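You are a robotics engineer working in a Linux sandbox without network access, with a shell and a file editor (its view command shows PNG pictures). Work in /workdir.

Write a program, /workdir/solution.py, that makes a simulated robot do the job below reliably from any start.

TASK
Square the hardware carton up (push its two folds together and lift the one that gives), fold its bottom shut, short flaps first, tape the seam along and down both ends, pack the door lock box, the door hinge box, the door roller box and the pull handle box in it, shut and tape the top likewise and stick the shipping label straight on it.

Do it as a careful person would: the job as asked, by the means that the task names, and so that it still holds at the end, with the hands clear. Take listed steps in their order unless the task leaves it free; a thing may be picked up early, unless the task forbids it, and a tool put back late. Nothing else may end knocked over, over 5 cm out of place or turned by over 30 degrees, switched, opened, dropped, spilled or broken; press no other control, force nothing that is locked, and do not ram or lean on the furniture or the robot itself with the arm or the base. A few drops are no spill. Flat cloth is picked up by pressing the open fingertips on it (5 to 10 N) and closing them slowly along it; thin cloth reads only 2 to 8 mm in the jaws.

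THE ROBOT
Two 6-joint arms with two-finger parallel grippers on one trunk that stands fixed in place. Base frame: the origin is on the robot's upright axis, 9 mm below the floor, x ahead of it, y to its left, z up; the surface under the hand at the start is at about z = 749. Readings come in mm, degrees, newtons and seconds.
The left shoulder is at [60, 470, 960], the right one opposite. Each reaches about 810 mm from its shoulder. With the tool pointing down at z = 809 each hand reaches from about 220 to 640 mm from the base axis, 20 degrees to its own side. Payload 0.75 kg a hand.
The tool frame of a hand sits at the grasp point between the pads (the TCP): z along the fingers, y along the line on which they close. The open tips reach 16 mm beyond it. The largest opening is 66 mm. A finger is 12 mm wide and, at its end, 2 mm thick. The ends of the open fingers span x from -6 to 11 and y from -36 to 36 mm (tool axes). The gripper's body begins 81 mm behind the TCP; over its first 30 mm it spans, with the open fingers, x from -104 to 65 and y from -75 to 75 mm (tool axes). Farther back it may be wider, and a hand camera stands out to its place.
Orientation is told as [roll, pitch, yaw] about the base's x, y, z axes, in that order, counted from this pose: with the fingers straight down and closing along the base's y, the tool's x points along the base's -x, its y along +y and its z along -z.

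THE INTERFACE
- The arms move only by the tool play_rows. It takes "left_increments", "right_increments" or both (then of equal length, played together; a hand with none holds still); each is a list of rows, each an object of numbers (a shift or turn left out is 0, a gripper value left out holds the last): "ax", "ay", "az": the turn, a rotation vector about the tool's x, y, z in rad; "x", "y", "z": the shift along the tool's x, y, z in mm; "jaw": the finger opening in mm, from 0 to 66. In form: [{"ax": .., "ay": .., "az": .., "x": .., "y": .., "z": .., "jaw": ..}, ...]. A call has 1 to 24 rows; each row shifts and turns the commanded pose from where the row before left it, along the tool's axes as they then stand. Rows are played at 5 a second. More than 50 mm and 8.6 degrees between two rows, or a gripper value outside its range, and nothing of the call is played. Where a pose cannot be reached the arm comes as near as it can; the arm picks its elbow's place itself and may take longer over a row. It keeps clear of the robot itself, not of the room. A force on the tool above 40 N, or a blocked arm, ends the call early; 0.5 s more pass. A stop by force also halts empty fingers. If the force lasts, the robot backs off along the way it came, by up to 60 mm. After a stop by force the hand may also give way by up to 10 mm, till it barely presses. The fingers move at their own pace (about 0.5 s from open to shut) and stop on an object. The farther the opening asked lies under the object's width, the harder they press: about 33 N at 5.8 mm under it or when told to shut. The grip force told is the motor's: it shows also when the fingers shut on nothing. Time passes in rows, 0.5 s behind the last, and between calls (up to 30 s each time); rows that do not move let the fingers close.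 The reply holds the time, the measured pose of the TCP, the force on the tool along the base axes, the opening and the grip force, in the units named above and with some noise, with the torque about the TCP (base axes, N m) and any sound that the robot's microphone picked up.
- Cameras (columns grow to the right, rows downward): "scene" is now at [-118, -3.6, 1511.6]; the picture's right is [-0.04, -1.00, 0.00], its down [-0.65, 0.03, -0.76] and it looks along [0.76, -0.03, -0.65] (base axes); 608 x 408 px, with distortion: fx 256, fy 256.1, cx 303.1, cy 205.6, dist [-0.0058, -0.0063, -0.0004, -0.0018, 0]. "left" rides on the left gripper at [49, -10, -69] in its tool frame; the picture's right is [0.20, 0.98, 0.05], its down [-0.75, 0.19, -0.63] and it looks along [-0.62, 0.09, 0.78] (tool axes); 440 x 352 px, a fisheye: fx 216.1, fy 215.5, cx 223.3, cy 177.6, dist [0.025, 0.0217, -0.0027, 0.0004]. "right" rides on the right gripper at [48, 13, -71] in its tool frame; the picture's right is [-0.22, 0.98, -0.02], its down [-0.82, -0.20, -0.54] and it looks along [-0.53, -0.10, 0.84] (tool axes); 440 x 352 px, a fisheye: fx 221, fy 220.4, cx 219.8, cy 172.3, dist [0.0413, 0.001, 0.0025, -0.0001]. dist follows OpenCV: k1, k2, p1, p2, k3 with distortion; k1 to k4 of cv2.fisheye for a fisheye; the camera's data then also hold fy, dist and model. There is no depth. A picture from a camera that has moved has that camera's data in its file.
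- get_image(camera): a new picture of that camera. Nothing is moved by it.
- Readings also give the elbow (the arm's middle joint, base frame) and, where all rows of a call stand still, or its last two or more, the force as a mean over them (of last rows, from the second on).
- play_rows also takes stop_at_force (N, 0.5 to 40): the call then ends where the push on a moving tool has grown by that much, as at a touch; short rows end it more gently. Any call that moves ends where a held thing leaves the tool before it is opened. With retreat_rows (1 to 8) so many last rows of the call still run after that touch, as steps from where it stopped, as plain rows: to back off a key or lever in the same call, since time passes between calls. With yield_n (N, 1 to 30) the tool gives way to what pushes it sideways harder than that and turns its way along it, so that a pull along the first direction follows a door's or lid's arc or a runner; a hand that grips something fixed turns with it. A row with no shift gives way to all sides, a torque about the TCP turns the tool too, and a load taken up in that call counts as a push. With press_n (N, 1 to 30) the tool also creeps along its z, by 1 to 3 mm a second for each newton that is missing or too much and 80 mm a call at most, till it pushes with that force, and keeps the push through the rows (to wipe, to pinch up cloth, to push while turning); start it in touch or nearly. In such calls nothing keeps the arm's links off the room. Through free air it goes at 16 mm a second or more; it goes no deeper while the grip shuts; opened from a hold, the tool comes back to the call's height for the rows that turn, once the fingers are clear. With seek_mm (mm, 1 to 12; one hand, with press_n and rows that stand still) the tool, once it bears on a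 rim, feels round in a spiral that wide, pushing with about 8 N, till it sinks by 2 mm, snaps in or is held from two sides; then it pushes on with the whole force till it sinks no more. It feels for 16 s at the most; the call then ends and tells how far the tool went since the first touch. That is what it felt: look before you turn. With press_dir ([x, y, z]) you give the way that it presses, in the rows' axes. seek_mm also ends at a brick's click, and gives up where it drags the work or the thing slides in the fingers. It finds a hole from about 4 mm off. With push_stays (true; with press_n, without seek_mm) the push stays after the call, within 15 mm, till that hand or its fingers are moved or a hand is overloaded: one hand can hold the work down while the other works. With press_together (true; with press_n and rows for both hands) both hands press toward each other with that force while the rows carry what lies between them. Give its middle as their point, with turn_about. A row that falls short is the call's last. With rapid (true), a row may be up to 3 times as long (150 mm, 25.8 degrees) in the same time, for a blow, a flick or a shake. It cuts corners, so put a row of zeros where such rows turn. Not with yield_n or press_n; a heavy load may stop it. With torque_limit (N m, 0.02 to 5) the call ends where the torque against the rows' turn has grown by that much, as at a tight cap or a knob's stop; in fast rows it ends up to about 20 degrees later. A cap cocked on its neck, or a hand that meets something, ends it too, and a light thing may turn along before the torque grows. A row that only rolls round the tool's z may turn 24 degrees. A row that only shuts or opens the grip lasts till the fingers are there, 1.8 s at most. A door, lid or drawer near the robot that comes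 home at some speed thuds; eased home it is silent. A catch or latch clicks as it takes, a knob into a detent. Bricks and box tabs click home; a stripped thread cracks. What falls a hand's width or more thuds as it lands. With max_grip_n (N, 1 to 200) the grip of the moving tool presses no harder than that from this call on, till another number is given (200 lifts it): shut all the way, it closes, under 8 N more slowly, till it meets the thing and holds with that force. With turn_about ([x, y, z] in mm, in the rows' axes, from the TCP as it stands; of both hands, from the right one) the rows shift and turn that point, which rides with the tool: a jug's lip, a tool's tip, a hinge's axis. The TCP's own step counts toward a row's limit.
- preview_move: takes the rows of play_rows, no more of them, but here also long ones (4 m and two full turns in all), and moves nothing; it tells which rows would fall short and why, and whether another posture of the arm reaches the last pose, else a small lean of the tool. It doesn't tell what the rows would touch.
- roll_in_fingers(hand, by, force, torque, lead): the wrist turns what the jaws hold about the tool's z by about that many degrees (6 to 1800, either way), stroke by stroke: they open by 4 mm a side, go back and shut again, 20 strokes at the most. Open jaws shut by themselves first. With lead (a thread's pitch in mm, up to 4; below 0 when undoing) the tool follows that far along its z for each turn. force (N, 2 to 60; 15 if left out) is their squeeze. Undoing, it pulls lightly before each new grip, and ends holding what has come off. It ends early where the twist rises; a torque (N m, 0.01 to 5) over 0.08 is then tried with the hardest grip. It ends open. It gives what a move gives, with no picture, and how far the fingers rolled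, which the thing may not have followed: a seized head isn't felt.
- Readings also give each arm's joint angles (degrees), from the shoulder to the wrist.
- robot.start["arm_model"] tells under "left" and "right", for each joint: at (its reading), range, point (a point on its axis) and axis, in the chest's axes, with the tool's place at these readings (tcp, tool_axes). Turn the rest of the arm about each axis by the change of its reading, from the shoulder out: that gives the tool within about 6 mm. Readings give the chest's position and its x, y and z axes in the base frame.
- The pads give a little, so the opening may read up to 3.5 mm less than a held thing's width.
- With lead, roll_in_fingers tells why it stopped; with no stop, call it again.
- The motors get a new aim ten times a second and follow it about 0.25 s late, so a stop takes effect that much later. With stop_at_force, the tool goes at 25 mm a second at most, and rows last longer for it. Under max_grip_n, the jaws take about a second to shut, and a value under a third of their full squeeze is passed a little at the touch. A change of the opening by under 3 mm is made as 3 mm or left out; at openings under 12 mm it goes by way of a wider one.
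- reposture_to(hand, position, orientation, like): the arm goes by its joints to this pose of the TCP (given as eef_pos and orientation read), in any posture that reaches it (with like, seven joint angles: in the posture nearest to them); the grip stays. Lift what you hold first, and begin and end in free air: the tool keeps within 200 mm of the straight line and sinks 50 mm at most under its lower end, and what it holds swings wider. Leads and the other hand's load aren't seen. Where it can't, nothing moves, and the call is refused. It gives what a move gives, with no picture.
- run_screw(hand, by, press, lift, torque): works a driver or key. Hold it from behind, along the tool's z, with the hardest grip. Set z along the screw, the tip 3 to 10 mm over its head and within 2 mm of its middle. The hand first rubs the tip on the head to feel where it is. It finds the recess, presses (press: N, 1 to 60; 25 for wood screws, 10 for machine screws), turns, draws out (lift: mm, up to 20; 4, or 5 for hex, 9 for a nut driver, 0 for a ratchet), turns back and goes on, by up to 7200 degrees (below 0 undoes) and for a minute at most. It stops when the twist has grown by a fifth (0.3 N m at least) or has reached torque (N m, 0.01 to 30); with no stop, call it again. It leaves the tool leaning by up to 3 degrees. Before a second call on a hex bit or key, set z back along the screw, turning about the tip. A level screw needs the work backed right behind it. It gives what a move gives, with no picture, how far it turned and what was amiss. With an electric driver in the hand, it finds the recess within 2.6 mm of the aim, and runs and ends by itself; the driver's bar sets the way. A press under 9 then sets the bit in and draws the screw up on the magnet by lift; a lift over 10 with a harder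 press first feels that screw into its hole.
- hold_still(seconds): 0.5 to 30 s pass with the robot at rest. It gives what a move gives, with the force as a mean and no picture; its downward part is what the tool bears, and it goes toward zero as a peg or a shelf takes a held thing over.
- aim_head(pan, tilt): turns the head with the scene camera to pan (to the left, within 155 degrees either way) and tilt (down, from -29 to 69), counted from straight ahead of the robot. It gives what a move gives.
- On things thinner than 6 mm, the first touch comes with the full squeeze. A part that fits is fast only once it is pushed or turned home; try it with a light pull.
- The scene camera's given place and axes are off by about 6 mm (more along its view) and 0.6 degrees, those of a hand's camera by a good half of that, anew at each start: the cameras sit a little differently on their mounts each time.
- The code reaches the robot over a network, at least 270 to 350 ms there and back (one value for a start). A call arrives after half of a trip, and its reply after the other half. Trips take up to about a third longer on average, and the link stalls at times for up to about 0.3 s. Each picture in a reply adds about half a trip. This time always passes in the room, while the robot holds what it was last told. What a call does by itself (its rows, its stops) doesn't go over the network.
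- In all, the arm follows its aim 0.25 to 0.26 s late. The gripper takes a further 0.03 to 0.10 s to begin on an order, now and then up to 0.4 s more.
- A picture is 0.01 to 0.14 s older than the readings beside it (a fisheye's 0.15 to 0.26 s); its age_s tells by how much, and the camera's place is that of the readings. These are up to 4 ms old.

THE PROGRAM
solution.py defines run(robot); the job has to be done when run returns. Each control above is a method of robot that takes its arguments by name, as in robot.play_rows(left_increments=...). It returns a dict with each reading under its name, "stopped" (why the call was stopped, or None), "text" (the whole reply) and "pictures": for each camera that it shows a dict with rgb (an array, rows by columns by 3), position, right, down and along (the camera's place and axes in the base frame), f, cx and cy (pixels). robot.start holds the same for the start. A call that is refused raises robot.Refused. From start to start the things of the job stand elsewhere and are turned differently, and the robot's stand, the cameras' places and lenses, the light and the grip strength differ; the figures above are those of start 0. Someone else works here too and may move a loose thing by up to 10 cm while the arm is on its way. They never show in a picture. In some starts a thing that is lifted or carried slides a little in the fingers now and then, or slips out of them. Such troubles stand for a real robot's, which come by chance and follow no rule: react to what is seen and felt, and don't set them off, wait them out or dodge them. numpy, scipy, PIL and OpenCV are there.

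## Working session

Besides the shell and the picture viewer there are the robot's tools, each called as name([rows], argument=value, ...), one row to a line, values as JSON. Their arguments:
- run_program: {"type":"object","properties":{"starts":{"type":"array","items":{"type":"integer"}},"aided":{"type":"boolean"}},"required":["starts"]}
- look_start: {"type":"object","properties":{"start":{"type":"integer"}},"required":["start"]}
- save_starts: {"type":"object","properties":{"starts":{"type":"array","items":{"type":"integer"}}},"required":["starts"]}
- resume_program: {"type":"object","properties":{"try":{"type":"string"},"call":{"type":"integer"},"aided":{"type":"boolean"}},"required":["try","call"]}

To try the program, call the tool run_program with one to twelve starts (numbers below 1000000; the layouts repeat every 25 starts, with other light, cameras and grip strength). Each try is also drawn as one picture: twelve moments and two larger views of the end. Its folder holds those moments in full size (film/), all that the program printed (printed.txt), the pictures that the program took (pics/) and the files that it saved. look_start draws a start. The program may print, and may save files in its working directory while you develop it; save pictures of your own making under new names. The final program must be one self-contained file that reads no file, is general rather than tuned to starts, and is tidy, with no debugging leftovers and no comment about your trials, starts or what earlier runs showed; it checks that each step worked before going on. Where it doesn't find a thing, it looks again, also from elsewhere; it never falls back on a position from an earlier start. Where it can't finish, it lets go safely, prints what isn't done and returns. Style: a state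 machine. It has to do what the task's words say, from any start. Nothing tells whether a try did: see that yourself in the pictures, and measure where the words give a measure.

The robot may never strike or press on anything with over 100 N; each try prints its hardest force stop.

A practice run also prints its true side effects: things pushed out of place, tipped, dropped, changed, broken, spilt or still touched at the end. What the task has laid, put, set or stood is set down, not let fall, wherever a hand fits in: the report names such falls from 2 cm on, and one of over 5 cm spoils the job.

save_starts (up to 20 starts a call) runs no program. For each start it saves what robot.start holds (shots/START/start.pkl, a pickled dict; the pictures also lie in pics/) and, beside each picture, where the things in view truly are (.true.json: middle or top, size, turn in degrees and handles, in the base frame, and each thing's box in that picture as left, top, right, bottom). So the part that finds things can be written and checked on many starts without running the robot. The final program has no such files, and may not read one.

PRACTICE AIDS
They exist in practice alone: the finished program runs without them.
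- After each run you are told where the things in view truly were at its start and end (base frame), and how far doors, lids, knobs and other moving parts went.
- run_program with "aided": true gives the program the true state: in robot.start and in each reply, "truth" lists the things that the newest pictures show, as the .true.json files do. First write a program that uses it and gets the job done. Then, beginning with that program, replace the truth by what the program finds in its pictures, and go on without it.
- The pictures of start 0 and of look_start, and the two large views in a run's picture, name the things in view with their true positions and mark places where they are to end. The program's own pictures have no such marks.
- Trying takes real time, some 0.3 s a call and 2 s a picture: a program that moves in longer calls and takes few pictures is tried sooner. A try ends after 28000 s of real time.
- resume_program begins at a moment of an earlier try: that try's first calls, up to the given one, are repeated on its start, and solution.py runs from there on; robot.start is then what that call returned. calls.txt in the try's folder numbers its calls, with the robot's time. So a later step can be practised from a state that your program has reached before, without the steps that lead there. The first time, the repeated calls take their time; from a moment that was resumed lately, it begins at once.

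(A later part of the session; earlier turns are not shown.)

```bash
cd /workdir && cat src/a_geometry.py src/b_arm.py
```

```text
"""Squares up a carton, tapes its bottom, packs four boxes, tapes the top and labels it.

The robot first calibrates its joints and cameras from its own pictures. Things are then found by fitting their
outlines to the pictures, and a state machine (class Job) does the work step by step, checking each step.
Units are mm, degrees and newtons, in the base frame.
"""
import contextlib
import copy
import functools
import itertools
import math
import re
from collections import Counter, namedtuple

import cv2
import numpy as np
from scipy.ndimage import gaussian_filter
from scipy.spatial import ConvexHull
from scipy.spatial.distance import cdist
from scipy.spatial.transform import Rotation

LEFT, RIGHT, SCENE = "left", "right", "scene"
HANDS, OTHER = (LEFT, RIGHT), {LEFT: RIGHT, RIGHT: LEFT}


# ---------------------------------------------------------------------------------------------------- geometry

def vec(*values):
    return np.array(values, float)


UP = vec(0, 0, 1)
TOOL_DOWN = np.diag([-1.0, 1.0, -1.0])


def cos(angle):
    return math.cos(math.radians(angle))


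def sin(angle):
    return math.sin(math.radians(angle))


def atan2(y, x):
    return math.degrees(math.atan2(y, x))


def wrap(angle, period=360):
    return (angle + period / 2) % period - period / 2


def norm(v):
    return float(np.linalg.norm(v))


def unit(v):
    return np.asarray(v, float) / max(norm(v), 1e-9)


def level(heading):
    return vec(cos(heading), sin(heading), 0)


def heading_of(v):
    return atan2(v[1], v[0])


def about_x(angle):
    c, s = cos(angle), sin(angle)
    return np.array([[1, 0, 0], [0, c, -s], [0, s, c]])


def about_y(angle):
    c, s = cos(angle), sin(angle)
    return np.array([[c, 0, s], [0, 1, 0], [-s, 0, c]])


def about_z(angle):
    c, s = cos(angle), sin(angle)
    return np.array([[c, -s, 0], [s, c, 0], [0, 0, 1]])


def from_rotvec(degrees):
    return cv2.Rodrigues(np.radians(degrees))[0]


def to_rotvec(R):
    return Rotation.from_matrix(R).as_rotvec(degrees=True)


def pointing(heading, pitch, roll=0):
    """Tool axes for fingers that point along `heading`, `pitch` below level. At roll 0 the camera is underneath."""
    return about_z(heading) @ about_y(pitch - 90) @ TOOL_DOWN @ about_z(roll)


class Aim(namedtuple("Aim", "p R jaw force speed rows", defaults=(None, None, None, 1))):
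    """A pose for the tool, with the opening and the force that the hand is to exert there."""

    def shifted(self, shift, **changes):
        return self._replace(p=self.p + shift, **{"force": None, "speed": None, "rows": 1, **changes})

    def but(self, **changes):
        return self._replace(**changes)


def blend(a, b, t):
    return a[0] + (b[0] - a[0]) * t, a[1] @ from_rotvec(to_rotvec(a[1].T @ b[1]) * t)


class Spot(namedtuple("Spot", "p yaw")):
    """An upright frame: a point and a heading."""

    @property
    def x(self):
        return level(self.yaw)

    @property
    def y(self):
        return level(self.yaw + 90)

    def turned(self, angle):
        return Spot(self.p, self.yaw + angle)

    def raised(self, height):
        return Spot(self.p + height * UP, self.yaw)

    def toward(self, other, t):
        return Spot(self.p + (other.p - self.p) * t, self.yaw + wrap(other.yaw - self.yaw) * t)

    def at(self, x, y, z):
        return self.world(vec(x, y, z))

    def world(self, points):
        return self.p + np.asarray(points, float) @ about_z(self.yaw).T

    def local(self, points):
        return (points - self.p) @ about_z(self.yaw)

    def apart(self, other, radius=100):
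        """How far a thing of this radius moves, at most, between the two spots."""
        return norm(self.p - other.p) + radius * abs(math.radians(wrap(self.yaw - other.yaw, 180)))


class Block(namedtuple("Block", "spot length width height")):
    """An obstacle that stands on its spot."""

    def distance(self, points):
        local = self.spot.local(points)
        beyond = np.c_[abs(local[:, :2]), local[:, 2]] - (self.length / 2, self.width / 2, self.height)
        return np.linalg.norm(np.maximum(beyond, 0), axis=1) + np.minimum(beyond.max(1), 0)

    def footprint(self, step=20):
        sides = (np.linspace(-size / 2, size / 2, int(size / step) + 2) for size in (self.length, self.width))
        return self.spot.world(np.stack(np.meshgrid(*sides, 0), -1).reshape(-1, 3))


def clearance(points, blocks):
    return min((block.distance(points).min() for block in blocks), default=math.inf)


def first_good(choices, merit, enough):
    """The first choice that is good enough, or else the best."""
    best, best_merit = None, -math.inf
    for choice in choices:
        value = merit(choice)
        if value >= enough:
            return choice
        if value > best_merit:
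            best, best_merit = choice, value
    return best

# -------------------------------------------------------------------------------------------------------- arms

ELBOW = vec(59.55, 0, 300)
FOREARM, WRIST_TO_TCP, TIP = 300.0, 199.75, 16.0
JOINT_LOW = vec(-175, -104, 24, -175, -105, -175)
JOINT_HIGH = vec(175, 70, 170, 175, 126, 175)
STIFFNESS = np.radians([43, 265, 227, 78, 37, 10.4])    # N m per degree
SAG = vec(0, 0.1, 0.11, 0.45, 0.22, 0)                  # degrees per N m of the arm's own weight
LAG = vec(0.24, 0.58, 0.5, 0.18, 0.15, 0.32)            # degrees by which friction holds a joint back
STRAIGHT = 9                                            # degrees within which the wrist counts as straight
REACH = 590                                             # from the shoulder to the wrist
OPEN = 66
STAND = Block(Spot(vec(0, 0, 0), 0), 384, 1400, 840)

Load = namedtuple("Load", "weight centre tip")          # a held thing, with its middle and its working end in the tool frame


class Setback(Exception):
    """A step did not go as planned."""


class Slip(Setback):
    """Something has slid out of the fingers."""


def hand_points(pose, jaw=OPEN):
    """Points on the outside of the fingers, the gripper's rail, its cameras and the wrist."""
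    fingers = [(x * wide, y * (jaw / 2 + thick), z) for x in (-1, 1) for y in (-1, 1)
               for wide, thick, z in ((6, 2, 16), (14, 15, -20), (24, 29, -55))]
    rail = itertools.product((-20, 20), (-75, -38, 0, 38, 75), (-81, -103))
    housing = itertools.product((-104, -65), (-22, 22), (-102, -140))
    rest = [(65, -22, -80), (65, 22, -80), (30, 0, -140), (30, 0, -200), (-30, 0, -200), (0, 35, -200), (0, -35, -200)]
    return pose[0] + np.array([*fingers, *rail, *housing, *rest]) @ pose[1].T


def swept(aims, carried=()):
    """Points that the hand passes through, with those that it carries (given in the tool frame)."""
    return np.vstack([np.r_[hand_points(aim, aim.jaw), aim.p + np.reshape(carried, (-1, 3)) @ aim.R.T] for aim in aims])


def tip_at(point, R, jaw=0, force=None, **more):
    """The aim that puts the middle of the fingertips at a point."""
    return Aim(point - TIP * R[:, 2], R, jaw, force, **more)


def pad_at(point, R, facing, jaw, force=None, **more):
    """The aim that puts the tip of the pad which looks along `facing` at a point."""
    return tip_at(point + np.sign(R[:, 1] @ facing) * jaw / 2 * R[:, 1], R, jaw, force, **more)


class Arm:
    """One arm: its kinematics, the errors of its joint readings, and what it was last told."""

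    def __init__(self, name):
        self.name = name
        self.side = 1 if name == LEFT else -1
        self.shoulder = vec(60, 470 * self.side, 960)
        self.signs = vec(-self.side, 1, 1, -self.side, 1, -self.side)
        self.offsets, self.shift = np.zeros(6), np.zeros(3)
        self.jaw = OPEN
        self.q = self.sent = self.wrench = self.trend = self.load = None

    def start_at(self, q):
        self.q, self.sent, self.wrench, self.trend = q, self.forward(q), np.zeros(6), np.zeros(6)

    def relax(self):
        """At rest there is no friction to overcome, and aiming beyond it only adds to the force that the robot reads."""
        self.trend = np.zeros(6)

    def bent_alike(self, q):
        return min(q[4] * np.sign(self.q[4]), abs(self.q[4])) >= STRAIGHT

    def links(self, q):
        waist = about_z(q[0])
        upper = waist @ about_y(q[1])
        fore = upper @ about_y(q[2])
        rolled = fore @ about_z(q[3])
        bent = rolled @ about_y(q[4])
        elbow = self.shoulder + upper @ ELBOW
        return waist, upper, fore, rolled, bent, bent @ about_z(q[5]), elbow, elbow + FOREARM * fore[:, 2]

    def forward(self, q):
        *_, tool, _, wrist = self.links(q)
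        return wrist + WRIST_TO_TCP * tool[:, 2], tool

    def inverse(self, p, R):
        wrist = p - WRIST_TO_TCP * R[:, 2] - self.shoulder
        upper, crook = norm(ELBOW), atan2(ELBOW[0], ELBOW[2])
        cos_bend = (wrist @ wrist - upper ** 2 - FOREARM ** 2) / (2 * upper * FOREARM)
        if abs(cos_bend) > 0.998:
            return []
        bend = math.degrees(math.acos(cos_bend))
        lean = atan2(norm(wrist[:2]), wrist[2]) - atan2(FOREARM * sin(bend), upper + FOREARM * cos_bend)
        arm = vec(heading_of(wrist), lean - crook, bend + crook)
        M = (about_z(arm[0]) @ about_y(lean + bend)).T @ R
        roll, pitch, twist = heading_of(M[:, 2]), atan2(norm(M[:2, 2]), M[2, 2]), atan2(M[2, 1], -M[2, 0])
        return [wrap(vec(*arm, roll, pitch, twist)), wrap(vec(*arm, roll + 180, -pitch, twist + 180))]

    @staticmethod
    def nearest(postures, near):
        return min((near + wrap(q - near) for q in postures), key=lambda q: abs(q - near).sum(), default=None)

    def set_offsets(self, offsets):
        """The readings are trimmed so that the joints' errors leave the tool in place at the arm's home pose."""
        home = self.shoulder + (340, 0, -60)
        self.offsets = offsets
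        self.shift = home - self.forward(self.inverse(home, TOOL_DOWN)[0] + offsets)[0]

    def pose(self, q):
        """Where the tool truly is at these joint readings."""
        p, R = self.forward(q + self.offsets)
        return Aim(p + self.shift, R)

    def spheres(self, q, jaw):
        """Centres and radii of spheres that cover the arm and its hand."""
        pose, (*_, elbow, wrist) = self.pose(q), self.links(q + self.offsets)
        hand = [(0, side * (jaw / 2 + out), z, radius) for side in (-1, 1) for out, z, radius in
                ((1, 12, 8), (3, 3, 10), (6, -9, 13), (9, -23, 17), (14, -40, 23), (17, -62, 28))]
        hand += [(0, y, -92, 26) for y in (-60, -30, 30, 60)] + [(x, 0, -120, 36) for x in (-85, -45, 0)]
        hand = np.array(hand + [(55, 0, -92, 24), (0, 0, -160, 42)])
        links = np.r_[np.linspace(self.shoulder, elbow, 10), np.linspace(elbow, wrist, 10)]
        return np.r_[pose.p + hand[:, :3] @ pose.R.T, links], np.r_[hand[:, 3], [50] * len(links)]

    def postures(self, pose):
        return [q - self.offsets for q in self.inverse(pose[0] - self.shift, pose[1])]

    def within_reach(self, aim):
        """The aim, leaned about the tool's working end as far as it takes for the wrist to get there."""
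        end = self.load.tip if self.load else TIP * UP
        point, lever = aim.p + aim.R @ end, aim.R @ (end + WRIST_TO_TCP * UP)
        outward = point - self.shift - self.shoulder
        for lean in np.arange(0, 14, 0.5):
            turn = from_rotvec(lean * unit(np.cross(lever, outward)))
            if norm(outward - turn @ lever) < REACH:
                break
        return aim.but(p=point - turn @ aim.R @ end, R=turn @ aim.R)

    def ease(self, aims, q):
        """How far a path begun at q keeps from joint limits, a straight wrist, and the stand as the robot reckons it."""
        least = math.inf
        for a, b in zip([aims[0], *aims], aims):
            count = 1 + int(max(norm(a.p - b.p) / 50, norm(a.R - b.R) / 0.3))
            for i in range(count):
                q = self.nearest(self.postures(b if i + 1 == count else blend(a, b, (i + 1) / count)), q)
                if q is None:
                    return -99.0
                least = min(least, (q - JOINT_LOW).min(), (JOINT_HIGH - q).min(), abs(q[4]) - 6)
            if b.p[0] < 380 and b.p[2] < 860:
                least = min(least, clearance(hand_points(self.forward(q)), [STAND]) + 3)
        return least

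    def best_ease(self, aims):
        return max((self.ease(aims, q) for q in self.postures(aims[0])), default=-99.0)

    def line(self, q, aim, count):
        """So many postures that take the tool straight from q to the aim."""
        start, way = self.pose(q), [q]
        for i in range(count):
            way.append(self.nearest(self.postures(blend(start, aim, (i + 1) / count)), way[-1]))
            if way[-1] is None or abs(way[-1]).max() > 195:
                raise Setback(f"the {self.name} hand cannot reach {np.round(aim.p)}")
        return way[1:]

    def rows_needed(self, q, aim, speed):
        start = self.pose(q)
        return math.ceil(max(aim.rows, 5 * norm(aim.p - start.p) / (aim.speed or speed), norm(to_rotvec(start.R.T @ aim.R)) / 7.2,
                             4 * abs(np.diff([q, *self.line(q, aim, 4)], axis=0)).max() / 12) - 0.01)

    def statics(self, q):
        """The tool's Jacobian (per m and radian), and the torques of the arm's own weight."""
        waist, upper, fore, rolled, bent, tool, elbow, wrist = self.links(q)
        axes = np.array([UP, waist[:, 1], waist[:, 1], fore[:, 2], rolled[:, 1], tool[:, 2]])
        pivots = np.array([self.shoulder, self.shoulder, elbow, wrist, wrist, wrist])
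        masses = ((0.799, self.shoulder + upper @ (20.7, 0, 226.5)), (0.793, elbow + fore @ (0, 0, 105.7)),
                  (0.322, elbow + rolled @ (0, 6.8, 251.3)), (0.415, wrist + bent @ (-10.6, 0, 46.7)),
                  (0.846, wrist + tool @ (-18.2, 0, 110)))
        torques = np.zeros(6)
        for joints, (mass, centre) in enumerate(masses, 2):
            lever = (centre - pivots[:joints]) / 1000
            torques[:joints] += 9.81 * mass * (axes[:joints, 1] * lever[:, 0] - axes[:joints, 0] * lever[:, 1])
        return np.r_[np.cross(axes, (wrist + WRIST_TO_TCP * tool[:, 2] - pivots) / 1000).T, axes.T], torques

    def row_to(self, q, wrench, jaw):
        """The next row. It aims beyond q by as much as the soft joints give to weight, friction and the wrench."""
        self.trend = np.clip(self.trend + (q - self.q) * 4, -1, 1)
        self.q, self.wrench = q, wrench
        if self.load:
            weight, centre, _ = self.load
            wrench = wrench + weight * np.r_[UP, np.cross(self.pose(q).R @ centre / 1000, UP)]
        jacobian, torques = self.statics(q + self.offsets)
        p, R = self.forward(q - SAG * torques + LAG * self.trend + jacobian.T @ wrench / STIFFNESS)
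        sent_p, sent_R = self.sent
        shift, turn = sent_R.T @ (p - sent_p), to_rotvec(sent_R.T @ R)
        shift, turn = shift / max(1, norm(shift) / 49.5), turn / max(1, norm(turn) / 8.5)
        self.sent = sent_p + sent_R @ shift, sent_R @ from_rotvec(turn)
        row = dict(zip(("x", "y", "z", "ax", "ay", "az"), np.r_[shift, np.radians(turn)].tolist()))
        if jaw is not None:
            self.jaw = row["jaw"] = float(jaw)
        return row
```

```bash
cd /workdir && cat src/c_camera.py src/c_finding.py
```

```text
# ----------------------------------------------------------------------------------------------------- cameras

BALL = np.array([unit(v) for v in itertools.product((-1, 0, 1), repeat=3) if any(v)])


class View:
    """A picture, with the lens and the place of its camera."""

    def __init__(self, camera, picture, stance):
        self.camera, self.stance = camera, stance       # the stance holds (arm, joints, opening) for each hand
        self.arm, self.q, _ = stance.get(camera, (None, None, None))
        self.rgb = np.ascontiguousarray(picture["rgb"], np.uint8)
        self.focal = vec(picture["f"], picture.get("fy", picture["f"]))
        self.centre = vec(picture["cx"], picture["cy"])
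        self.lens = vec(*picture.get("dist", [0] * 5))
        self.fisheye = picture.get("model") == "fisheye"
        u, _, vt = np.linalg.svd(np.array([picture["right"], picture["down"], picture["along"]], float).T)
        self.p, self.R = self.mount = vec(*picture["position"]), u @ vt
        if self.arm:
            p, R = self.arm.forward(self.q)
            self.mount = R.T @ (self.p - p), R.T @ self.R

    def place(self, error):
        """Puts the camera where it truly is, given the error of its mount (a shift and a turn in its own axes)."""
        p, R = self.mount
        if self.arm:
            tool = self.arm.pose(self.q)
            p, R = tool.p + tool.R @ p, tool.R @ R
        self.p, self.R = p + R @ error[:3], R @ from_rotvec(error[3:])

    def project(self, points):
        seen = (points - self.p) @ self.R
        across, depth = seen[..., :2], seen[..., 2:]
        if self.fisheye:
            radius = np.linalg.norm(across, axis=-1, keepdims=True) + 1e-9
            angle = np.minimum(np.arctan2(radius, depth), 1.7)
            flat = across / radius * angle * np.polyval([*self.lens[3::-1], 1], angle ** 2)
        else:
            k1, k2, p1, p2, k3 = self.lens
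            flat = np.clip(across / np.maximum(depth, 1), -1.5, 1.5)
            r2 = (flat ** 2).sum(-1, keepdims=True)
            flat = flat * (np.polyval([k3, k2, k1, 1], r2) + 2 * (flat @ (p2, p1))[..., None]) + r2 * (p2, p1)
        return flat * self.focal + self.centre

    def rays(self, pixels):
        """Unit rays through these pixels, in the camera's own axes."""
        matrix = np.r_[np.c_[np.diag(self.focal), self.centre], [[0, 0, 1]]]
        undistort = cv2.fisheye.undistortPoints if self.fisheye else cv2.undistortPoints
        flat = undistort(np.asarray(pixels, float).reshape(-1, 1, 2), matrix, self.lens)[:, 0]
        rays = np.c_[flat, np.ones(len(flat))]
        return rays / np.linalg.norm(rays, axis=1, keepdims=True)

    def layers(self):
        """Red, green and blue, and a fourth layer that is 1 where the robot does not hide the room."""
        free = cv2.erode((cv2.blur(self.rgb.max(2), (5, 5)) > 6).astype(np.uint8), np.ones((9, 9)))
        for arm, q, jaw in self.stance.values():
            centres, radii = arm.spheres(q, jaw)
            for centre, radius in zip(centres, radii):
                if (centre - self.p) @ self.R[:, 2] > 0.7 * radius:
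                    outline = self.project(centre + radius * BALL).astype(np.int32)
                    cv2.fillConvexPoly(free, cv2.convexHull(outline), 0)
        return np.dstack([self.rgb, free]).astype(np.float32)

    def sample(self, points):
        """The colours at these points, and whether they can be seen."""
        pixels = np.where((points - self.p) @ self.R[:, 2:] > 0, self.project(points), -9).astype(np.float32)
        values = cv2.remap(self.layers, pixels.reshape(-1, *pixels.shape[-2:]), None, cv2.INTER_LINEAR)
        values = values.reshape(*pixels.shape[:-1], 4)
        return values[..., :3], values[..., 3] > 0.99


def match_features(views):
    """Points that two pictures have in common: the numbers of both views, and the ray in each."""
    sift = cv2.SIFT_create(1800, contrastThreshold=0.015)
    features = []
    for view in views:
        points, looks = sift.detectAndCompute(cv2.cvtColor(view.rgb, cv2.COLOR_RGB2GRAY), None)
        pixels = np.array([point.pt for point in points]) - 0.25
        features.append((pixels, view.rays(pixels), np.sqrt(looks / looks.sum(1, keepdims=True))))
    matches = []
    for i, j in itertools.combinations(range(len(views)), 2):
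        (pixels_i, rays_i, looks_i), (pixels_j, rays_j, looks_j) = features[i], features[j]
        unlike = 1 - looks_i @ looks_j.T
        partner = unlike.argmin(1)
        best, second = np.partition(unlike, 1, axis=1)[:, :2].T
        good = (unlike.argmin(0)[partner] == np.arange(len(partner))) & (best < 0.55 * second)
        if views[i].camera == views[j].camera:
            good &= np.linalg.norm(pixels_i - pixels_j[partner], axis=1) > 4
        if good.sum() >= 6:
            matches.append(np.c_[np.tile((i, j), (good.sum(), 1)), rays_i[good], rays_j[partner[good]]])
    matches = np.vstack(matches)
    return matches[:, 0].astype(int), matches[:, 1].astype(int), matches[:, 2:5], matches[:, 5:]


def calibrate(views, arms, mounts):
    """Sets the joint offsets and mount errors at which rays to the same point meet. Returns how many pairs do."""
    first, second, first_rays, second_rays = match_features(views)

    def misses(errors):
        errors = errors.reshape(5, 6)
        for hand, offsets in zip(HANDS, errors):
            arms[hand].set_offsets(offsets)
        mounts.update(zip((*HANDS, SCENE), errors[2:]))
        for view in views:
            view.place(mounts[view.camera])
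        p, R = np.array([view.p for view in views]), np.array([view.R for view in views])
        a, b = np.einsum("nij,nj->ni", R[first], first_rays), np.einsum("nij,nj->ni", R[second], second_rays)
        plane_a, plane_b = np.cross(p[first] - p[second], a), np.cross(p[first] - p[second], b)
        return 220 * (plane_a * b).sum(1) / np.sqrt((plane_a ** 2 + plane_b ** 2).sum(1) + 1)

    usual = vec(*[1, 0.5, 0.5, 3, 3, 3] * 2, *[3.5, 3.5, 4, 0.35, 0.35, 0.35] * 2, 6, 6, 10, 0.6, 0.6, 0.6)
    errors = np.zeros(len(usual))
    for pixels in (20, 14, 10, 7, 5, 3, 2, 1.4, 1, 0.7, 0.5, 0.5, 0.5, 0.5):
        miss = misses(errors)
        slopes = np.array([(misses(errors + 0.01 * step) - miss) / 0.01 for step in np.eye(len(usual))])
        weighted = slopes / (pixels + miss ** 2 / pixels) ** 2
        errors = errors - np.linalg.solve(weighted @ slopes.T + np.diag(usual ** -2), weighted @ miss + errors / usual ** 2)
    return int((abs(misses(errors)) < 0.7).sum())



# ----------------------------------------------------------------------------------------------------- finding

# Each colour by how its chroma differs from the bench's: the direction, and the lengths at which it begins and is full.
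HUES = {"card": (-49, 0.2, 0.36), "orange": (-52, 0.45, 0.8), "red": (-15, 0.35, 0.7), "yellow": (-78, 0.3, 0.7),
        "green": (-128, 0.15, 0.45), "blue": (125, 0.08, 0.3)}
GRID = np.stack(np.meshgrid(np.arange(150, 1000, 4.0), np.arange(-780, 640, 4.0), 0, indexing="ij"), -1)[:, :, 0]


def ramp(values, low, high):
    return np.clip((values - low) / (high - low), 0, 1)


def chroma(rgb):
    """The logarithms of red and of blue over green, which do not change with the shade."""
    logs = np.log(rgb + 6)
    return logs[..., ::2] - logs[..., 1:2]


class Palette:
    """How colours look to one camera. They are told from the bench's, the bluest of the large areas in front of the robot."""

    def __init__(self, views, height):
        rgb = colours_at(prism(lattice(range(330, 680, 12), range(-480, 480, 12)), height, height), views)
        rgb = rgb[rgb[:, 1] > 55]
        self.bench = np.median(rgb[np.argsort(chroma(rgb) @ (1, -1))[:len(rgb) // 2]], axis=0)
        self.hues = dict(HUES)

    def learn(self, colour, rgb):
        if len(rgb) > 50:
            tint = np.median(chroma(rgb) - chroma(self.bench), axis=0)
            self.hues[colour] = heading_of(tint), 0.38 * norm(tint), 0.62 * norm(tint)

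    def likeness(self, rgb, colour):
        """How much, from 0 to 1, pixels are of a colour."""
        if colour.startswith("not "):
            return 1 - self.likeness(rgb, colour[4:])
        tint, shade = chroma(rgb) - chroma(self.bench), (rgb[..., 0] + 6) / (self.bench[0] + 6)
        if colour == "bench":
            return ramp(np.linalg.norm(tint, axis=-1), 0.16, 0.08) * ramp(shade, 0.4, 0.55)
        if colour == "white":
            return ramp(shade, 1.15, 1.45) * ramp(np.linalg.norm(tint, axis=-1), 0.55, 0.35)
        if colour == "dark":
            return np.maximum(ramp(shade, 0.9, 0.5), ramp(shade, 1.4, 1.1) * ramp(tint @ (1, -1), 0.03, 0.15))
        direction, begins, full = self.hues[colour]
        return ramp(tint @ level(direction)[:2] - 0.7 * abs(tint @ level(direction + 90)[:2]), begins, full)


def colours_at(points, views):
    return np.vstack([rgb[known] for rgb, known in (view.sample(points) for view in views)])


def lattice(xs, ys):
    return np.array(list(itertools.product(xs, ys)), float)


def circle(x, y, radius, count=16):
    return np.array([vec(x, y) + radius * level(360 * i / count)[:2] for i in range(count)])


def prism(outline, low, high):
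    return np.array([(x, y, z) for z in (low, high) for x, y in outline])


def cuboid(length, width, low, high):
    return prism(lattice((-length / 2, length / 2), (-width / 2, width / 2)), low, high)


def best_match(maps, marks, near, leeway):
    """The cell and the yaw at which each set of marks lies best on its map, and how well. `near` is the likeliest spot."""
    rows, columns = maps[0].shape
    rim = int(max(abs(points).max() for points in marks) * 1.5 / 4) + 1
    maps = [np.pad(values.astype(np.float32), rim) for values in maps]
    distance = np.zeros((rows, columns)) if near.p is None else np.linalg.norm((GRID - near.p)[..., :2], axis=-1)
    likely = (distance < 150) * (1 - 0.25 * ramp(distance, 10, 60))
    best = -1, None, None
    for yaw in near.yaw + np.arange(-leeway, leeway, 5):
        score = likely * (1 if near.p is None else 1 - 0.25 * ramp(abs(yaw - near.yaw), 5, 30))
        for values, points in zip(maps, marks):
            cells = np.round(points @ about_z(yaw)[:2, :2].T / 4).astype(int) + rim
            score = score * sum(values[i:i + rows, j:j + columns] for i, j in cells) / len(cells)
        if score.max() > best[0]:
            best = score.max(), np.unravel_index(score.argmax(), score.shape), yaw
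    return best[1], float(best[2]), best[0] ** (1 / len(maps))


class Sighting:
    """What a picture shows of a ball of space, as a pinhole camera that is aimed at it would see it."""

    SIZE = 360

    def __init__(self, view, centre, radius):
        self.view = view
        along = unit(centre - view.p)
        right = unit(np.cross(view.R[:, 1], along))
        self.R = np.c_[right, np.cross(along, right), along]
        self.focal = self.SIZE / 2 / math.tan(math.asin(min(radius / norm(centre - view.p), 0.87)))
        across = (np.indices((self.SIZE, self.SIZE)).T - self.SIZE / 2) / self.focal
        self.rays = across @ self.R[:, :2].T + along
        self.rgb, self.known = view.sample(view.p + 100 * self.rays)
        self.evidence = None            # from 1 on the thing to -1 beside it

    def cover(self, parts):
        """The pixels that these convex parts cover."""
        mask = np.zeros((self.SIZE, self.SIZE), np.float32)
        for part in parts:
            seen = (part - self.view.p) @ self.R
            pixels = seen[:, :2] / np.maximum(seen[:, 2:], 10) * self.focal + self.SIZE / 2
            cv2.fillConvexPoly(mask, cv2.convexHull((16 * pixels).astype(np.int32)), 1, shift=4)
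        return mask

    def ground(self, height):
        """Where the pixels' rays meet a level plane."""
        return self.view.p + self.rays * (height - self.view.p[2]) / np.minimum(self.rays[..., 2:], -0.01)

    def weigh(self, belongs, trust=1):
        self.evidence = (np.minimum(2 * belongs - 1, trust) * self.known).astype(np.float32)

    def learn_colours(self, parts):
        """Weighs the pixels by the colours inside and round the parts."""
        inside = self.cover(parts) > 0
        around = ~inside & (cv2.dilate(inside.astype(np.uint8), np.ones((71, 71))) > 0)
        bins = (self.rgb // 8).astype(int) @ (1024, 32, 1)
        own, other = (gaussian_filter(np.bincount(bins[mask & self.known], minlength=32 ** 3).reshape(32, 32, 32)
                                      / (1.0 + (mask & self.known).sum()), 0.8).ravel() for mask in (inside, around))
        self.weigh((own / (own + other + 1e-7))[bins])


def fit_outline(shape, start, spread, sightings):
    """The numbers, within about their spread of the start, at which a shape covers just what belongs to it, and how well."""
    start, spread = vec(*start), vec(*spread)

    def merit(change):
        parts = shape(*(start + change * spread))
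        return sum(np.vdot(sighting.cover(parts), sighting.evidence) for sighting in sightings) - 8 * change @ change

    change = np.zeros(len(start))
    best = merit(change)
    for step in (1, 0.4, 0.15, 0.06):
        for _ in range(8):
            before = change
            for direction in [*(step * np.eye(len(start))[spread > 0]), None]:
                for trial in (2 * change - before,) if direction is None else (change + direction, change - direction):
                    value = merit(trial)
                    if value > best:
                        best, change = value, trial
                        break
            if change is before:
                break
    return start + change * spread, best
```

```bash
cd /workdir && cat src/d_scene.py
```

```text
# ------------------------------------------------------------------------------------------------------ things

LENGTH, WIDTH, FLAP, CARD = 213.6, 153.6, 76.0, 3.6     # between the middles of the carton's walls
SHORT_HINGE, LONG_HINGE = 47.0, 50.5                    # from the middle of the walls to the flaps' creases
SHUT_END, OPEN_END = LONG_HINGE + CARD / 2, LONG_HINGE + FLAP
FLAT_HEIGHT = 9.0
PANEL = np.array(list(itertools.product((0, 1), (0, 1), (-0.5, 0.5))))
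BOXES = {"door hinge box": ("yellow", vec(86, 50, 30)), "door lock box": ("blue", vec(112, 52, 36)),
         "door roller box": ("green", vec(74, 46, 38)), "pull handle box": ("red", vec(104, 42, 28))}
# The boxes go in in this order, in two stacks: how far off the seam, and on which box.
STACKS = {"door hinge box": (-36, None), "door lock box": (36, None),
          "pull handle box": (36, "door lock box"), "door roller box": (-36, "door hinge box")}
STACK_X, BOX_WEIGHT, CARTON_WEIGHT = -30, 3.5, 1.0
# The gun's frame sits in its roller: x toward the nose, y toward the blade, z along the roller.
ROLLER_RADIUS, GUN_THICKNESS, GUN_WEIGHT = 12.5, 58.0, 4.3
GUN_MIDDLE, GUN_GRIP, GUN_MASS_CENTRE = vec(-141, 50, 0), vec(-185, 33, -12), vec(-116, 50, 0)
LABEL_LENGTH, LABEL_WIDTH, FEEDER_HEIGHT = 114.0, 76.0, 75.5
LABEL_SHAPE = cuboid(LABEL_LENGTH, LABEL_WIDTH, 0, 0)
GUN_SHAPE = prism(lattice((-290, -164), (22, 44)), -12, 12), prism(circle(-103.6, 58.7, 54.4, 32), -24, 24)
GUN_NOSE = prism([*circle(0, 0, ROLLER_RADIUS), (-60, 22), (-90, 5)], -24, 24)
GUN_HEAD = prism([(13, -13), (13, 13), (-15, 62), (-65, 100), (-103, 115), (-160, 100), (-160, -13)], -29, 29)
FLAT_SHAPE = cuboid(356, 252, 3, FLAT_HEIGHT)
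LEAFLET_SHAPE = np.array([(x, y, z) for x in (-211, 211) for y, z in ((-90, 0), (54, 265))])


def carton_shape(skew, upper=(0, 0, 0, 0), lower=0):
    """Walls and flaps of the standing carton. The upper flaps: short left, long right, short right, long left."""
    corners = [x * LENGTH / 2 * level(0) + y * WIDTH / 2 * level(90 + skew) for x, y in ((-1, 1), (-1, -1), (1, -1), (1, 1))]
    parts = []
    for a, b, hinge, angle in zip(corners, corners[1:] + corners, (SHORT_HINGE, LONG_HINGE) * 2, upper):
        along = unit(b - a)
        inward = np.cross(UP, along)
        panels = [(-hinge * UP, 2 * hinge * UP, -1)]
        panels += [(end * hinge * UP, FLAP * (inward * sin(fold) + end * UP * cos(fold)), 2) for end, fold in ((1, angle), (-1, lower))]
        for root, span, inset in panels:
            sides = np.array([b - a - 2 * inset * along, span, CARD * unit(np.cross(along, span))])
            parts.append(a + inset * along + root + PANEL @ sides)
    return parts


def lying_shape(skew):
    height = WIDTH * cos(skew) + CARD
    return [part @ about_x(90).T + height / 2 * UP for part in carton_shape(skew)]


class Scene:
    """Where the things are."""

    def __init__(self):
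        self.bench = self.bench_edges = None
        self.boxes, self.palettes = {}, {}
        self.skew, self.flaps, self.upright = 0, [0] * 4, False
        self.agreement = 0              # of the last fit with the pictures, from 0 to 1
        self.flat = self.tube = self.carton = self.gun = self.label = self.leaflet = None

    def on_bench(self, spot, x=0, y=0):
        return Spot(vec(*spot.at(x, y, 0)[:2], self.bench), spot.yaw)

    def inside_edge(self, points):
        """How far points lie within the bench's edge."""
        return -(points[..., :2] @ self.bench_edges[:, :2].T + self.bench_edges[:, 2]).max(-1)

    def fixtures(self):
        """What has to stay where it is: the robot's own stand, the leaflet, the feeder and the label that juts out of it."""
        return [STAND, self.leaflet, Block(self.on_bench(self.label, 26), 122, 124, 77),
                Block(self.on_bench(self.label), LABEL_LENGTH + 4, LABEL_WIDTH + 4, 77)]

    def gun_block(self):
        return Block(self.on_bench(self.gun, *GUN_MIDDLE[:2]), 310, 128, GUN_THICKNESS)

    def flare(self):
        """How far the edges of the short flaps, and those of the long ones, stand out beyond the walls."""
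        return vec(*(-FLAP * sin(min(0, *self.flaps[first::2])) for first in (0, 1)))

    def carton_block(self):
        if self.carton:
            rise = SHUT_END + FLAP * cos(min(90, *map(abs, self.flaps)))
            return Block(self.on_bench(self.carton), *(2 * self.flare() + (LENGTH + 10, WIDTH + 10)), self.carton.p[2] - self.bench + rise)
        if self.tube:
            return Block(self.on_bench(self.tube), LENGTH + 30, 2 * OPEN_END, WIDTH + CARD)
        return flat_block(self.flat)

    def obstacles(self, *skip):
        things = {"bench": Block(Spot(vec(0, 0, 0), 0), 4000, 4000, self.bench), "gun": self.gun_block(),
                  "carton": self.carton_block(), **self.boxes}
        return self.fixtures() + [block for name, block in things.items() if name not in skip]

    # ---- finding

    def shares(self, view, points, colour):
        """How much the points look like a colour, and which of them are in sight."""
        rgb, known = view.sample(points)
        return self.palettes[view.camera].likeness(rgb, colour) * known, known

    def colour_map(self, colour, height, views):
        """How much each cell of the grid, at a height above the bench, looks like a colour."""
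        grid = GRID + (self.bench + height) * UP
        weights = [np.minimum(1, 400 / np.linalg.norm(grid - view.p, axis=-1)) ** 2 for view in views]
        seen, known = sum(weight * np.array(self.shares(view, grid, colour)) for view, weight in zip(views, weights))
        return (seen + 0.01) / (known + 0.05)

    def search(self, name, marks, views, near=None, leeway=180, avoid=()):
        """The rough spot of a thing, and the views that show it best. Marks are (colour, height, points)."""
        free = self.inside_edge(GRID) > -20
        for block in avoid:
            free &= block.distance(GRID.reshape(-1, 3)).reshape(free.shape) >= 0
        maps = [free * self.colour_map(colour, height, views) for colour, height, _ in marks]
        cell, yaw, score = best_match(maps, [points for *_, points in marks], near or Spot(None, 0), leeway)
        if score < 0.3:
            raise Setback(f"the {name} is not to be seen")
        spot = Spot(GRID[cell] + self.bench * UP, yaw)
        shown = {view: math.prod(self.shares(view, spot.world(prism(points, height, height)), colour)[0].mean()
                                 for colour, height, points in marks) ** (1 / len(marks)) for view in views}
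        good = [view for view in views if shown[view] > 0.4 * max(shown.values())]
        return spot, sorted(good, key=lambda view: norm(view.p - spot.p) / shown[view])[:7]

    def fit(self, shape, starts, spread, views, colour=None):
        """Fits a shape to the pictures: to a given colour, or else to the colours that it has in each picture.

        Of several starts, the first is the likeliest. The room beyond the bench may have any colour, so it counts less.
        """
        points = np.vstack([part for start in starts for part in shape(*start)])
        centre = (points.min(0) + points.max(0)) / 2
        sightings = [Sighting(view, centre, 25 + np.linalg.norm(points - centre, axis=1).max()) for view in views]
        for _ in range(1 if colour else 2):
            for sighting in sightings:
                if colour:
                    sighting.weigh(self.palettes[sighting.view.camera].likeness(sighting.rgb, colour),
                                   np.where(self.inside_edge(sighting.ground(self.bench)) > -15, 1, 0.25))
                else:
                    sighting.learn_colours(shape(*starts[0]))
            fits, merits = zip(*(fit_outline(shape, start, spread, sightings) for start in starts))
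            starts = [fits[np.argmax(merits * 0.98 ** np.arange(len(fits)))]]
        cover, evidence = np.array([(sighting.cover(shape(*starts[0])), sighting.evidence) for sighting in sightings]).swapaxes(0, 1)
        self.agreement = (cover * evidence > 0).sum() / (1 + (evidence > 0).sum() + (cover * evidence < 0).sum())
        return starts[0]

    def settle(self, shape, spots, views, colour=None, rise=0, more=(), spread=()):
        """Fits an upright shape. Returns its spot, which may be higher or lower by `rise`, and its other numbers."""
        points = np.vstack(shape(*more))
        middle = (points.min(0) + points.max(0)) / 2

        def placed(x, y, z, yaw, *numbers):
            return [Spot(vec(x, y, z), yaw).world(part - middle) for part in shape(*numbers)]

        starts = [(*spot.world(middle), spot.yaw, *more) for spot in spots]
        x, y, z, yaw, *numbers = self.fit(placed, starts, (5, 5, rise, 3, *spread), views, colour)
        return Spot(Spot(vec(x, y, z), yaw).world(-middle), yaw), *numbers

    def survey(self, views):
        self.bench = self.bench or 745.0
        by_camera = {camera: [view for view in views if view.camera == camera] for camera in (*HANDS, SCENE)}
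        self.palettes = {camera: Palette(own, self.bench) for camera, own in by_camera.items()}
        for _ in range(2):
            self.find_bench_edges(views)
            self.find_leaflet(views)
            self.bench = self.find_label(views, rise=5).p[2] - FEEDER_HEIGHT
        card = self.find_flat(views).world(prism(lattice(range(-150, 151, 15), range(-100, 101, 15)), 3, FLAT_HEIGHT))
        for camera, own in by_camera.items():
            self.palettes[camera].learn("card", colours_at(card, own))
        self.find_flat(views)
        self.find_gun(views)
        for name in BOXES:
            self.find_box(name, views)

    def find_bench_edges(self, views):
        bare = cv2.erode((self.colour_map("bench", 0, views) > 0.6).astype(np.uint8), np.ones((5, 5)))
        _, areas = cv2.connectedComponents(bare)
        ahead = areas[(bare > 0) & (abs(GRID[..., 0] - 520) < 200) & (abs(GRID[..., 1]) < 430)]
        self.bench_edges = ConvexHull(GRID[np.isin(areas, ahead), :2]).equations

    def find_flat(self, views):
        marks = [("card", FLAT_HEIGHT, lattice(np.linspace(-172, 172, 9), np.linspace(-120, 120, 5)))]
        spot, views = self.search("carton", marks, views, Spot(None, -180), 90)
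        spot, = self.settle(lambda: [FLAT_SHAPE], [spot], views, "card")
        # The slot between the flaps of the upper layer tells which way round it lies.
        lines = np.array([[(x, y, FLAT_HEIGHT) for y in (*range(-120, -55, 8), *range(60, 125, 8))] for x in range(-37, -22)])
        self.flat = max((Spot(spot.p, wrap(spot.yaw + turn + 90) - 90) for turn in (0, 180)), key=lambda way: sum(
            np.ptp(np.median(rgb[..., 0], axis=1)) for rgb, known in (view.sample(way.world(lines)) for view in views) if known.all()))
        return self.flat

    def find_tube(self, views):
        marks = [("card", height, lattice(shift + np.linspace(-100, 100, 4), (-120, 0, 120))) for shift, height in ((-15, 6), (15, 140))]
        spot, views = self.search("carton", marks, views, self.tube, 45)
        self.tube, self.skew = self.settle(lying_shape, [self.tube, spot], views, "card", more=[-8], spread=[5])
        return self.tube

    def find_carton(self, views):
        """Finds the standing carton, how far it is out of square, and how far its upper flaps are folded."""
        lower = 90 if self.upright else 0
        height = SHUT_END if self.upright else OPEN_END
        loose = not self.upright and max(self.flaps) < 60
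        walls = np.r_[lattice(np.linspace(-100, 100, 5), (-72, 72)), lattice((-102, 102), (-36, 0, 36))]
        walls = walls @ (level(0)[:2], level(90 + self.skew)[:2])
        marks = [("card", 4, walls), ("card", height + 44, walls), ("not card", 0, walls * (1.16, 1.24))]
        spot, views = self.search("carton", marks, views, self.carton, 45)
        self.carton, self.skew, *flaps = self.settle(
            lambda skew, *flaps: carton_shape(skew, flaps, lower), [self.on_bench(start).raised(height) for start in (self.carton, spot)],
            views, "card", more=[self.skew * loose, *np.minimum(self.flaps, 85)], spread=[3 * loose, 12, 12, 12, 12])
        # A flap may be hidden in the outline, but it does not fold by itself.
        self.flaps = [angle if before > 20 else min(angle, 20) for angle, before in zip(flaps, self.flaps)]
        return self.carton

    def tape_cover(self, views):
        """The share of the seam, and of the way down each end wall, that is more orange than the card beside it."""
        across, covers = (-52, -42, -8, 8, 42, 52), []
        faces = [(UP, [[(x, y, SHUT_END) for y in across] for x in range(-90, 91, 15)])]
        faces += [(end * self.carton.x, [[(end * LENGTH / 2, y, SHUT_END - drop) for y in across] for drop in range(12, 37, 4)])
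                  for end in (-1, 1)]
        for normal, points in faces:
            points, taped = self.carton.world(points), np.zeros(len(points), bool)
            for view in views:
                if unit(view.p - points[0, 2]) @ normal > 0.25:
                    rgb, known = view.sample(points)
                    orange = chroma(rgb) @ level(HUES["orange"][0])[:2]
                    taped |= known.all(1) & (orange[:, 2:4].min(1) - np.median(orange[:, [0, 1, 4, 5]], axis=1) > 0.15)
            covers.append(taped.mean())
        return covers

    def find_leaflet(self, views):
        marks = [("white", height, lattice(range(-200, 201, 25), [0.54 * height - 90])) for height in (8, 130, 250)]
        marks.append(("not white", 0, lattice(range(-200, 201, 25), [-102])))
        spot, views = self.search("leaflet", marks, views, Spot(None, -90), 60)
        spot, = self.settle(lambda: [LEAFLET_SHAPE], [spot], views)
        self.leaflet = Block(spot, 424, 196, 267)

    def find_box(self, name, views, near=None):
        colour, size = BOXES[name]
        base = near.p[2] - self.bench if near else 0
        along = np.linspace(-0.4, 0.4, 7) * size[0]
        marks = [(colour, base + size[2], lattice(along, size[1] * vec(0.27, 0.38))),
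                 ("white", base + size[2], lattice(along, size[1] * vec(-0.33, 0.02)))]
        spot, views = self.search(name, marks, views, near, avoid=[] if near else [self.gun_block(), self.carton_block(), self.leaflet])
        known = self.boxes[name].length / size[0] if name in self.boxes else None
        spot, scale = self.settle(lambda scale: [scale * cuboid(*size[:2], 0, size[2])], [spot.raised(base)], views,
                                  more=[known or 1], spread=[0 if known else 0.04])
        self.boxes[name] = Block(spot, *(scale * size))
        return self.boxes[name]

    def find_gun(self, views, near=None):
        marks = [("red", 36, lattice(range(-280, -170, 12), [33])), ("orange", 52, circle(-105, 57, 47)), ("red", 52, circle(-105, 57, 24))]
        spot, views = self.search("tape gun", marks, views, near)
        self.gun, = self.settle(lambda: GUN_SHAPE, [spot.raised(GUN_THICKNESS / 2)], views)
        return self.gun

    def find_hold(self, views, tool, hold):
        """How the gun sits in the hand."""
        def shape(*slip):
            p, R = hold.slipped(*slip)
            return [tool.p + (p + part @ R.T) @ tool.R.T for part in (*GUN_SHAPE, GUN_NOSE)]

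        return hold.slipped(*self.fit(shape, [(0, 0, 0)], (5, 5, 3), views))

    def find_label(self, views, rise=0):
        marks = [("white", FEEDER_HEIGHT, lattice(range(-50, 51, 20), range(-30, 31, 20))),
                 ("dark", FEEDER_HEIGHT - 8, lattice((66, 76), range(-50, 51, 20)))]
        spot, views = self.search("label", marks, views, self.label, avoid=[self.leaflet] if self.leaflet else [])
        self.label, = self.settle(lambda: [LABEL_SHAPE], [spot.raised(FEEDER_HEIGHT)], views, rise=rise)
        return self.label

    def shows_label(self, views, corners):
        face = corners[0] + lattice(np.linspace(0.1, 0.9, 6), np.linspace(0.1, 0.9, 9)) @ (corners[1:3] - corners[0])
        return max(self.shares(view, face, "white")[0].mean() for view in views) > 0.4

    def find_held_label(self, views, tool, grip):
        """How the label sits between the fingers."""
        def shape(slant, depth, aside, droop):
            return [tool.p + grip._replace(slant=slant, depth=depth, aside=aside).outline(droop) @ tool.R.T]

        slant, depth, aside, _ = self.fit(shape, [(grip.slant, grip.depth, grip.aside, 5)], (5, 4, 4, 5), views)
        return grip._replace(slant=slant, depth=depth, aside=aside)

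    def find_stuck_label(self, views, near):
        height = near.p[2] - self.bench
        marks = [("not card", height, lattice(range(-50, 51, 20), range(-30, 31, 20))), ("card", height, lattice((-70, 70), (-20, 0, 20)))]
        spot, views = self.search("label", marks, views, near, 45)
        label, = self.settle(lambda: [LABEL_SHAPE], [spot.raised(height)], views)
        if norm(label.p - near.p) > 45 or not self.shows_label(views, label.world(LABEL_SHAPE)):
            raise Setback("the label is not on the carton")
        return label


def flat_block(flat):
    return Block(flat, LENGTH + WIDTH, 2 * OPEN_END, FLAT_HEIGHT)
```

```bash
cd /workdir && cat src/e_body.py
```

```text
# ------------------------------------------------------------------------------------------------------ motion

class Body:
    """The robot's arms and cameras, in true coordinates."""

    def __init__(self, robot):
        self.robot = robot
        self.readings = dict(robot.start)
        self.sounds = Counter()
        self.arms = {hand: Arm(hand) for hand in HANDS}
        self.mounts = {camera: np.zeros(6) for camera in (*HANDS, SCENE)}
        for hand in HANDS:
            self.restart(hand)

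    def call(self, control, **arguments):
        try:
            reply = getattr(self.robot, control)(**arguments)
        except self.robot.Refused as refusal:
            raise Setback(f"{control} was refused: {refusal}") from refusal
        self.readings.update(reply)
        self.sounds.update(word for line in reply["text"].splitlines() if line.startswith("heard") for word in re.findall(r"\w+", line))
        return reply

    def joints(self, hand):
        arm = self.arms[hand]
        coarse = np.delete(self.readings[f"{hand}_joint angles"], 2) * arm.signs
        R = Rotation.from_euler("xyz", self.readings[f"{hand}_orientation"], degrees=True).as_matrix() @ TOOL_DOWN
        fine = arm.nearest(arm.inverse(vec(*self.readings[f"{hand}_eef_pos"]), R), coarse)
        return coarse if fine is None else fine

    def restart(self, hand):
        """After a stop the robot commands the pose that it measures."""
        self.arms[hand].start_at(self.joints(hand))

    def reposture(self, hand, q, pose):
        orientation = Rotation.from_matrix(pose[1] @ TOOL_DOWN).as_euler("xyz", degrees=True)
        self.call("reposture_to", hand=hand, position=pose[0].tolist(), orientation=orientation.tolist(),
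                  like=np.insert(q * self.arms[hand].signs, 2, 0).tolist())

    def anchor(self, hand):
        """Rows are relative. In free air, this makes the robot's command equal to the one reckoned here."""
        self.reposture(hand, self.arms[hand].q, self.arms[hand].sent)

    def pose(self, hand):
        return self.arms[hand].pose(self.joints(hand))

    def aim(self, hand):
        return self.arms[hand].pose(self.arms[hand].q)

    def tip(self, hand):
        pose = self.pose(hand)
        return pose.p + TIP * pose.R[:, 2]

    def above_aim(self, hand):
        return self.pose(hand).p[2] - self.aim(hand).p[2]

    def gap(self, hand):
        return self.readings[f"{hand}_finger_gap"]

    def wait(self, seconds):
        self.call("hold_still", seconds=seconds)

    def look(self, *cameras):
        views = []
        for camera in cameras:
            picture = self.call("get_image", camera=camera)["pictures"][camera]
            views.append(View(camera, picture, {hand: (arm, self.joints(hand), self.gap(hand)) for hand, arm in self.arms.items()}))
            views[-1].place(self.mounts[camera])
        return views

    def play(self, tracks, **options):
        """Plays one list of (joints, wrench, opening) a hand, a row each."""
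        count = max(map(len, tracks.values()))
        tracks = {hand: track + track[-1:] * (count - len(track)) for hand, track in tracks.items()}
        for first in range(0, count, 24):
            rows = {f"{hand}_increments": [self.arms[hand].row_to(*step) for step in track[first:first + 24]]
                    for hand, track in tracks.items()}
            reply = self.call("play_rows", **rows, **options)
            stopped = reply["stopped"] or " ".join(line for line in reply["text"].splitlines() if "out of reach" in line)
            if stopped:
                for hand in tracks:
                    self.restart(hand)
                raise (Slip if "left the tool" in stopped else Setback)(stopped)

    def move(self, paths, speed=120, **options):
        """Takes each hand through its aims along straight lines, in step with the other. None waits a step."""
        tracks = {hand: [(self.arms[hand].q, self.arms[hand].wrench, None)] for hand in paths}
        for aims in itertools.zip_longest(*paths.values()):
            legs = {hand: self.arms[hand].within_reach(aim) for hand, aim in zip(paths, aims) if aim}
            count = max(self.arms[hand].rows_needed(tracks[hand][-1][0], aim, speed) for hand, aim in legs.items())
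            for hand, track in tracks.items():
                if hand not in legs:
                    track += track[-1:] * count
                    continue
                (q, wrench, _), aim = track[-1], legs[hand]
                goal = np.zeros(6) if aim.force is None else np.r_[aim.force, 0, 0, 0][:6]
                track += zip(self.arms[hand].line(q, aim, count), np.linspace(wrench, goal, count + 1)[1:], [aim.jaw] * count)
        self.play({hand: track[1:] for hand, track in tracks.items()}, **options)

    def between(self, hand, postures):
        """Postures a row apart that lead, joint by joint, from the present one through these. The wrist passes straight in one step."""
        arm, way = self.arms[hand], []
        for a, b in zip([arm.q, *postures], postures):
            poses = [arm.forward(q) for q in np.linspace(a, b, 7)]
            pace = max(max(norm(u[0] - v[0]) / 40, norm(to_rotvec(u[1].T @ v[1])) / 7.6) for u, v in zip(poses, poses[1:]))
            way += list(np.linspace(a, b, math.ceil(max(6 * pace, abs(b - a).max() / 12, 0.5)) + 1)[1:])
        for q in way[:-1]:
            q[4] = math.copysign(max(abs(q[4]), STRAIGHT), q[4])
        return way

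    def swing(self, ways, jaw):
        """Takes the arms through these postures. Where a wrist is straight, rows fail, so there the arm goes by its joints."""
        while ways:
            legs = {hand: list(itertools.takewhile(self.arms[hand].bent_alike, way)) for hand, way in ways.items()}
            self.play({hand: [(q, np.zeros(6), jaw) for q in leg or [self.arms[hand].q]] for hand, leg in legs.items()})
            ways = {hand: way[len(legs[hand]):] for hand, way in ways.items() if len(way) > len(legs[hand])}
            for hand, way in ways.items():
                while len(way) > 1 and abs(way[0][4]) < STRAIGHT:
                    way.pop(0)
                self.reposture(hand, way[0], self.arms[hand].forward(way[0]))
                self.arms[hand].start_at(way.pop(0))
            ways = {hand: way for hand, way in ways.items() if way}

    def posture_for(self, hand, aims):
        """The posture at the first aim that suits the aims after it."""
        arm = self.arms[hand]
        aims = [arm.within_reach(aim) for aim in aims]
        goal = max(arm.postures(aims[0]), default=None, key=lambda q: min(arm.ease(aims, q), 9) - abs(q - arm.q).max() / 45)
        if goal is None or arm.ease(aims, goal) < -12:
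            raise Setback(f"the {hand} hand cannot work at {np.round(aims[0].p)}")
        return goal

    def from_other_arm(self, hand, centres, radii):
        other = self.arms[OTHER[hand]]
        other_centres, other_radii = other.spheres(other.q, other.jaw)
        return ((cdist(other_centres, centres) - radii).T - other_radii).min()

    def route(self, hand, goal, jaw, blocks, carried):
        """A clear way to a posture, which is slower where it is narrow."""
        arm = self.arms[hand]

        def room(q):
            """From the things on the bench, and from the other arm."""
            points = swept([arm.pose(q).but(jaw=jaw)], carried)
            return vec(clearance(points, blocks), min(self.from_other_arm(hand, points, 0), self.from_other_arm(hand, *arm.spheres(q, jaw))))

        ends = [(arm.pose(q).p, room(q) - 3) for q in (arm.q, goal)]

        def spare_room(q):
            """Less room will do near the ends of the way, if they have less."""
            needed = np.min([there + 0.2 * norm(arm.pose(q).p - end) for end, there in ends], axis=0)
            return (room(q) - np.minimum(needed, 20)).min()

        def raised(q, lift, back):
            pose = arm.pose(q)
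            lift += (max(end[2] for end, _ in ends) - pose.p[2]) / 2
            return arm.nearest(arm.postures(pose.shifted(lift * UP - back * level(q[0]))), q)

        def way_by(stops):
            way = self.between(hand, [np.clip(q, JOINT_LOW, JOINT_HIGH) for q in stops if q is not None] + [goal])
            return [q for a, b in zip([arm.q, *way], way)
                    for q in np.linspace(a, b, 2 + sum(room((a + b) / 2).min() < narrow for narrow in (50, 25)))[1:]]

        detours = ([raised(q, lift, back) for q in (arm.q, goal) if lift] for lift, back in
                   ((0, 0), (50, 10), (100, 30), (60, 100), (170, 60), (150, 150), (60, 200), (250, 120)))
        way = first_good(map(way_by, detours), lambda way: min(map(spare_room, way)), 0)
        if min(map(spare_room, way)) < -25:
            raise Setback(f"the {hand} hand has no clear way to {np.round(arm.pose(goal).p)}")
        return way

    def travel(self, paths, blocks, carried=()):
        """Takes one hand after the other through free air to the beginning of its path. `carried` are points in the tool frame."""
        goals = {hand: self.posture_for(hand, aims) for hand, aims in paths.items()}
        for hand in sorted(paths, key=lambda hand: -self.from_other_arm(hand, *self.arms[hand].spheres(goals[hand], OPEN))):
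            jaw = paths[hand][0].jaw
            self.swing({hand: self.route(hand, goals[hand], max(self.arms[hand].jaw, jaw or 0), blocks, carried)}, jaw)
```

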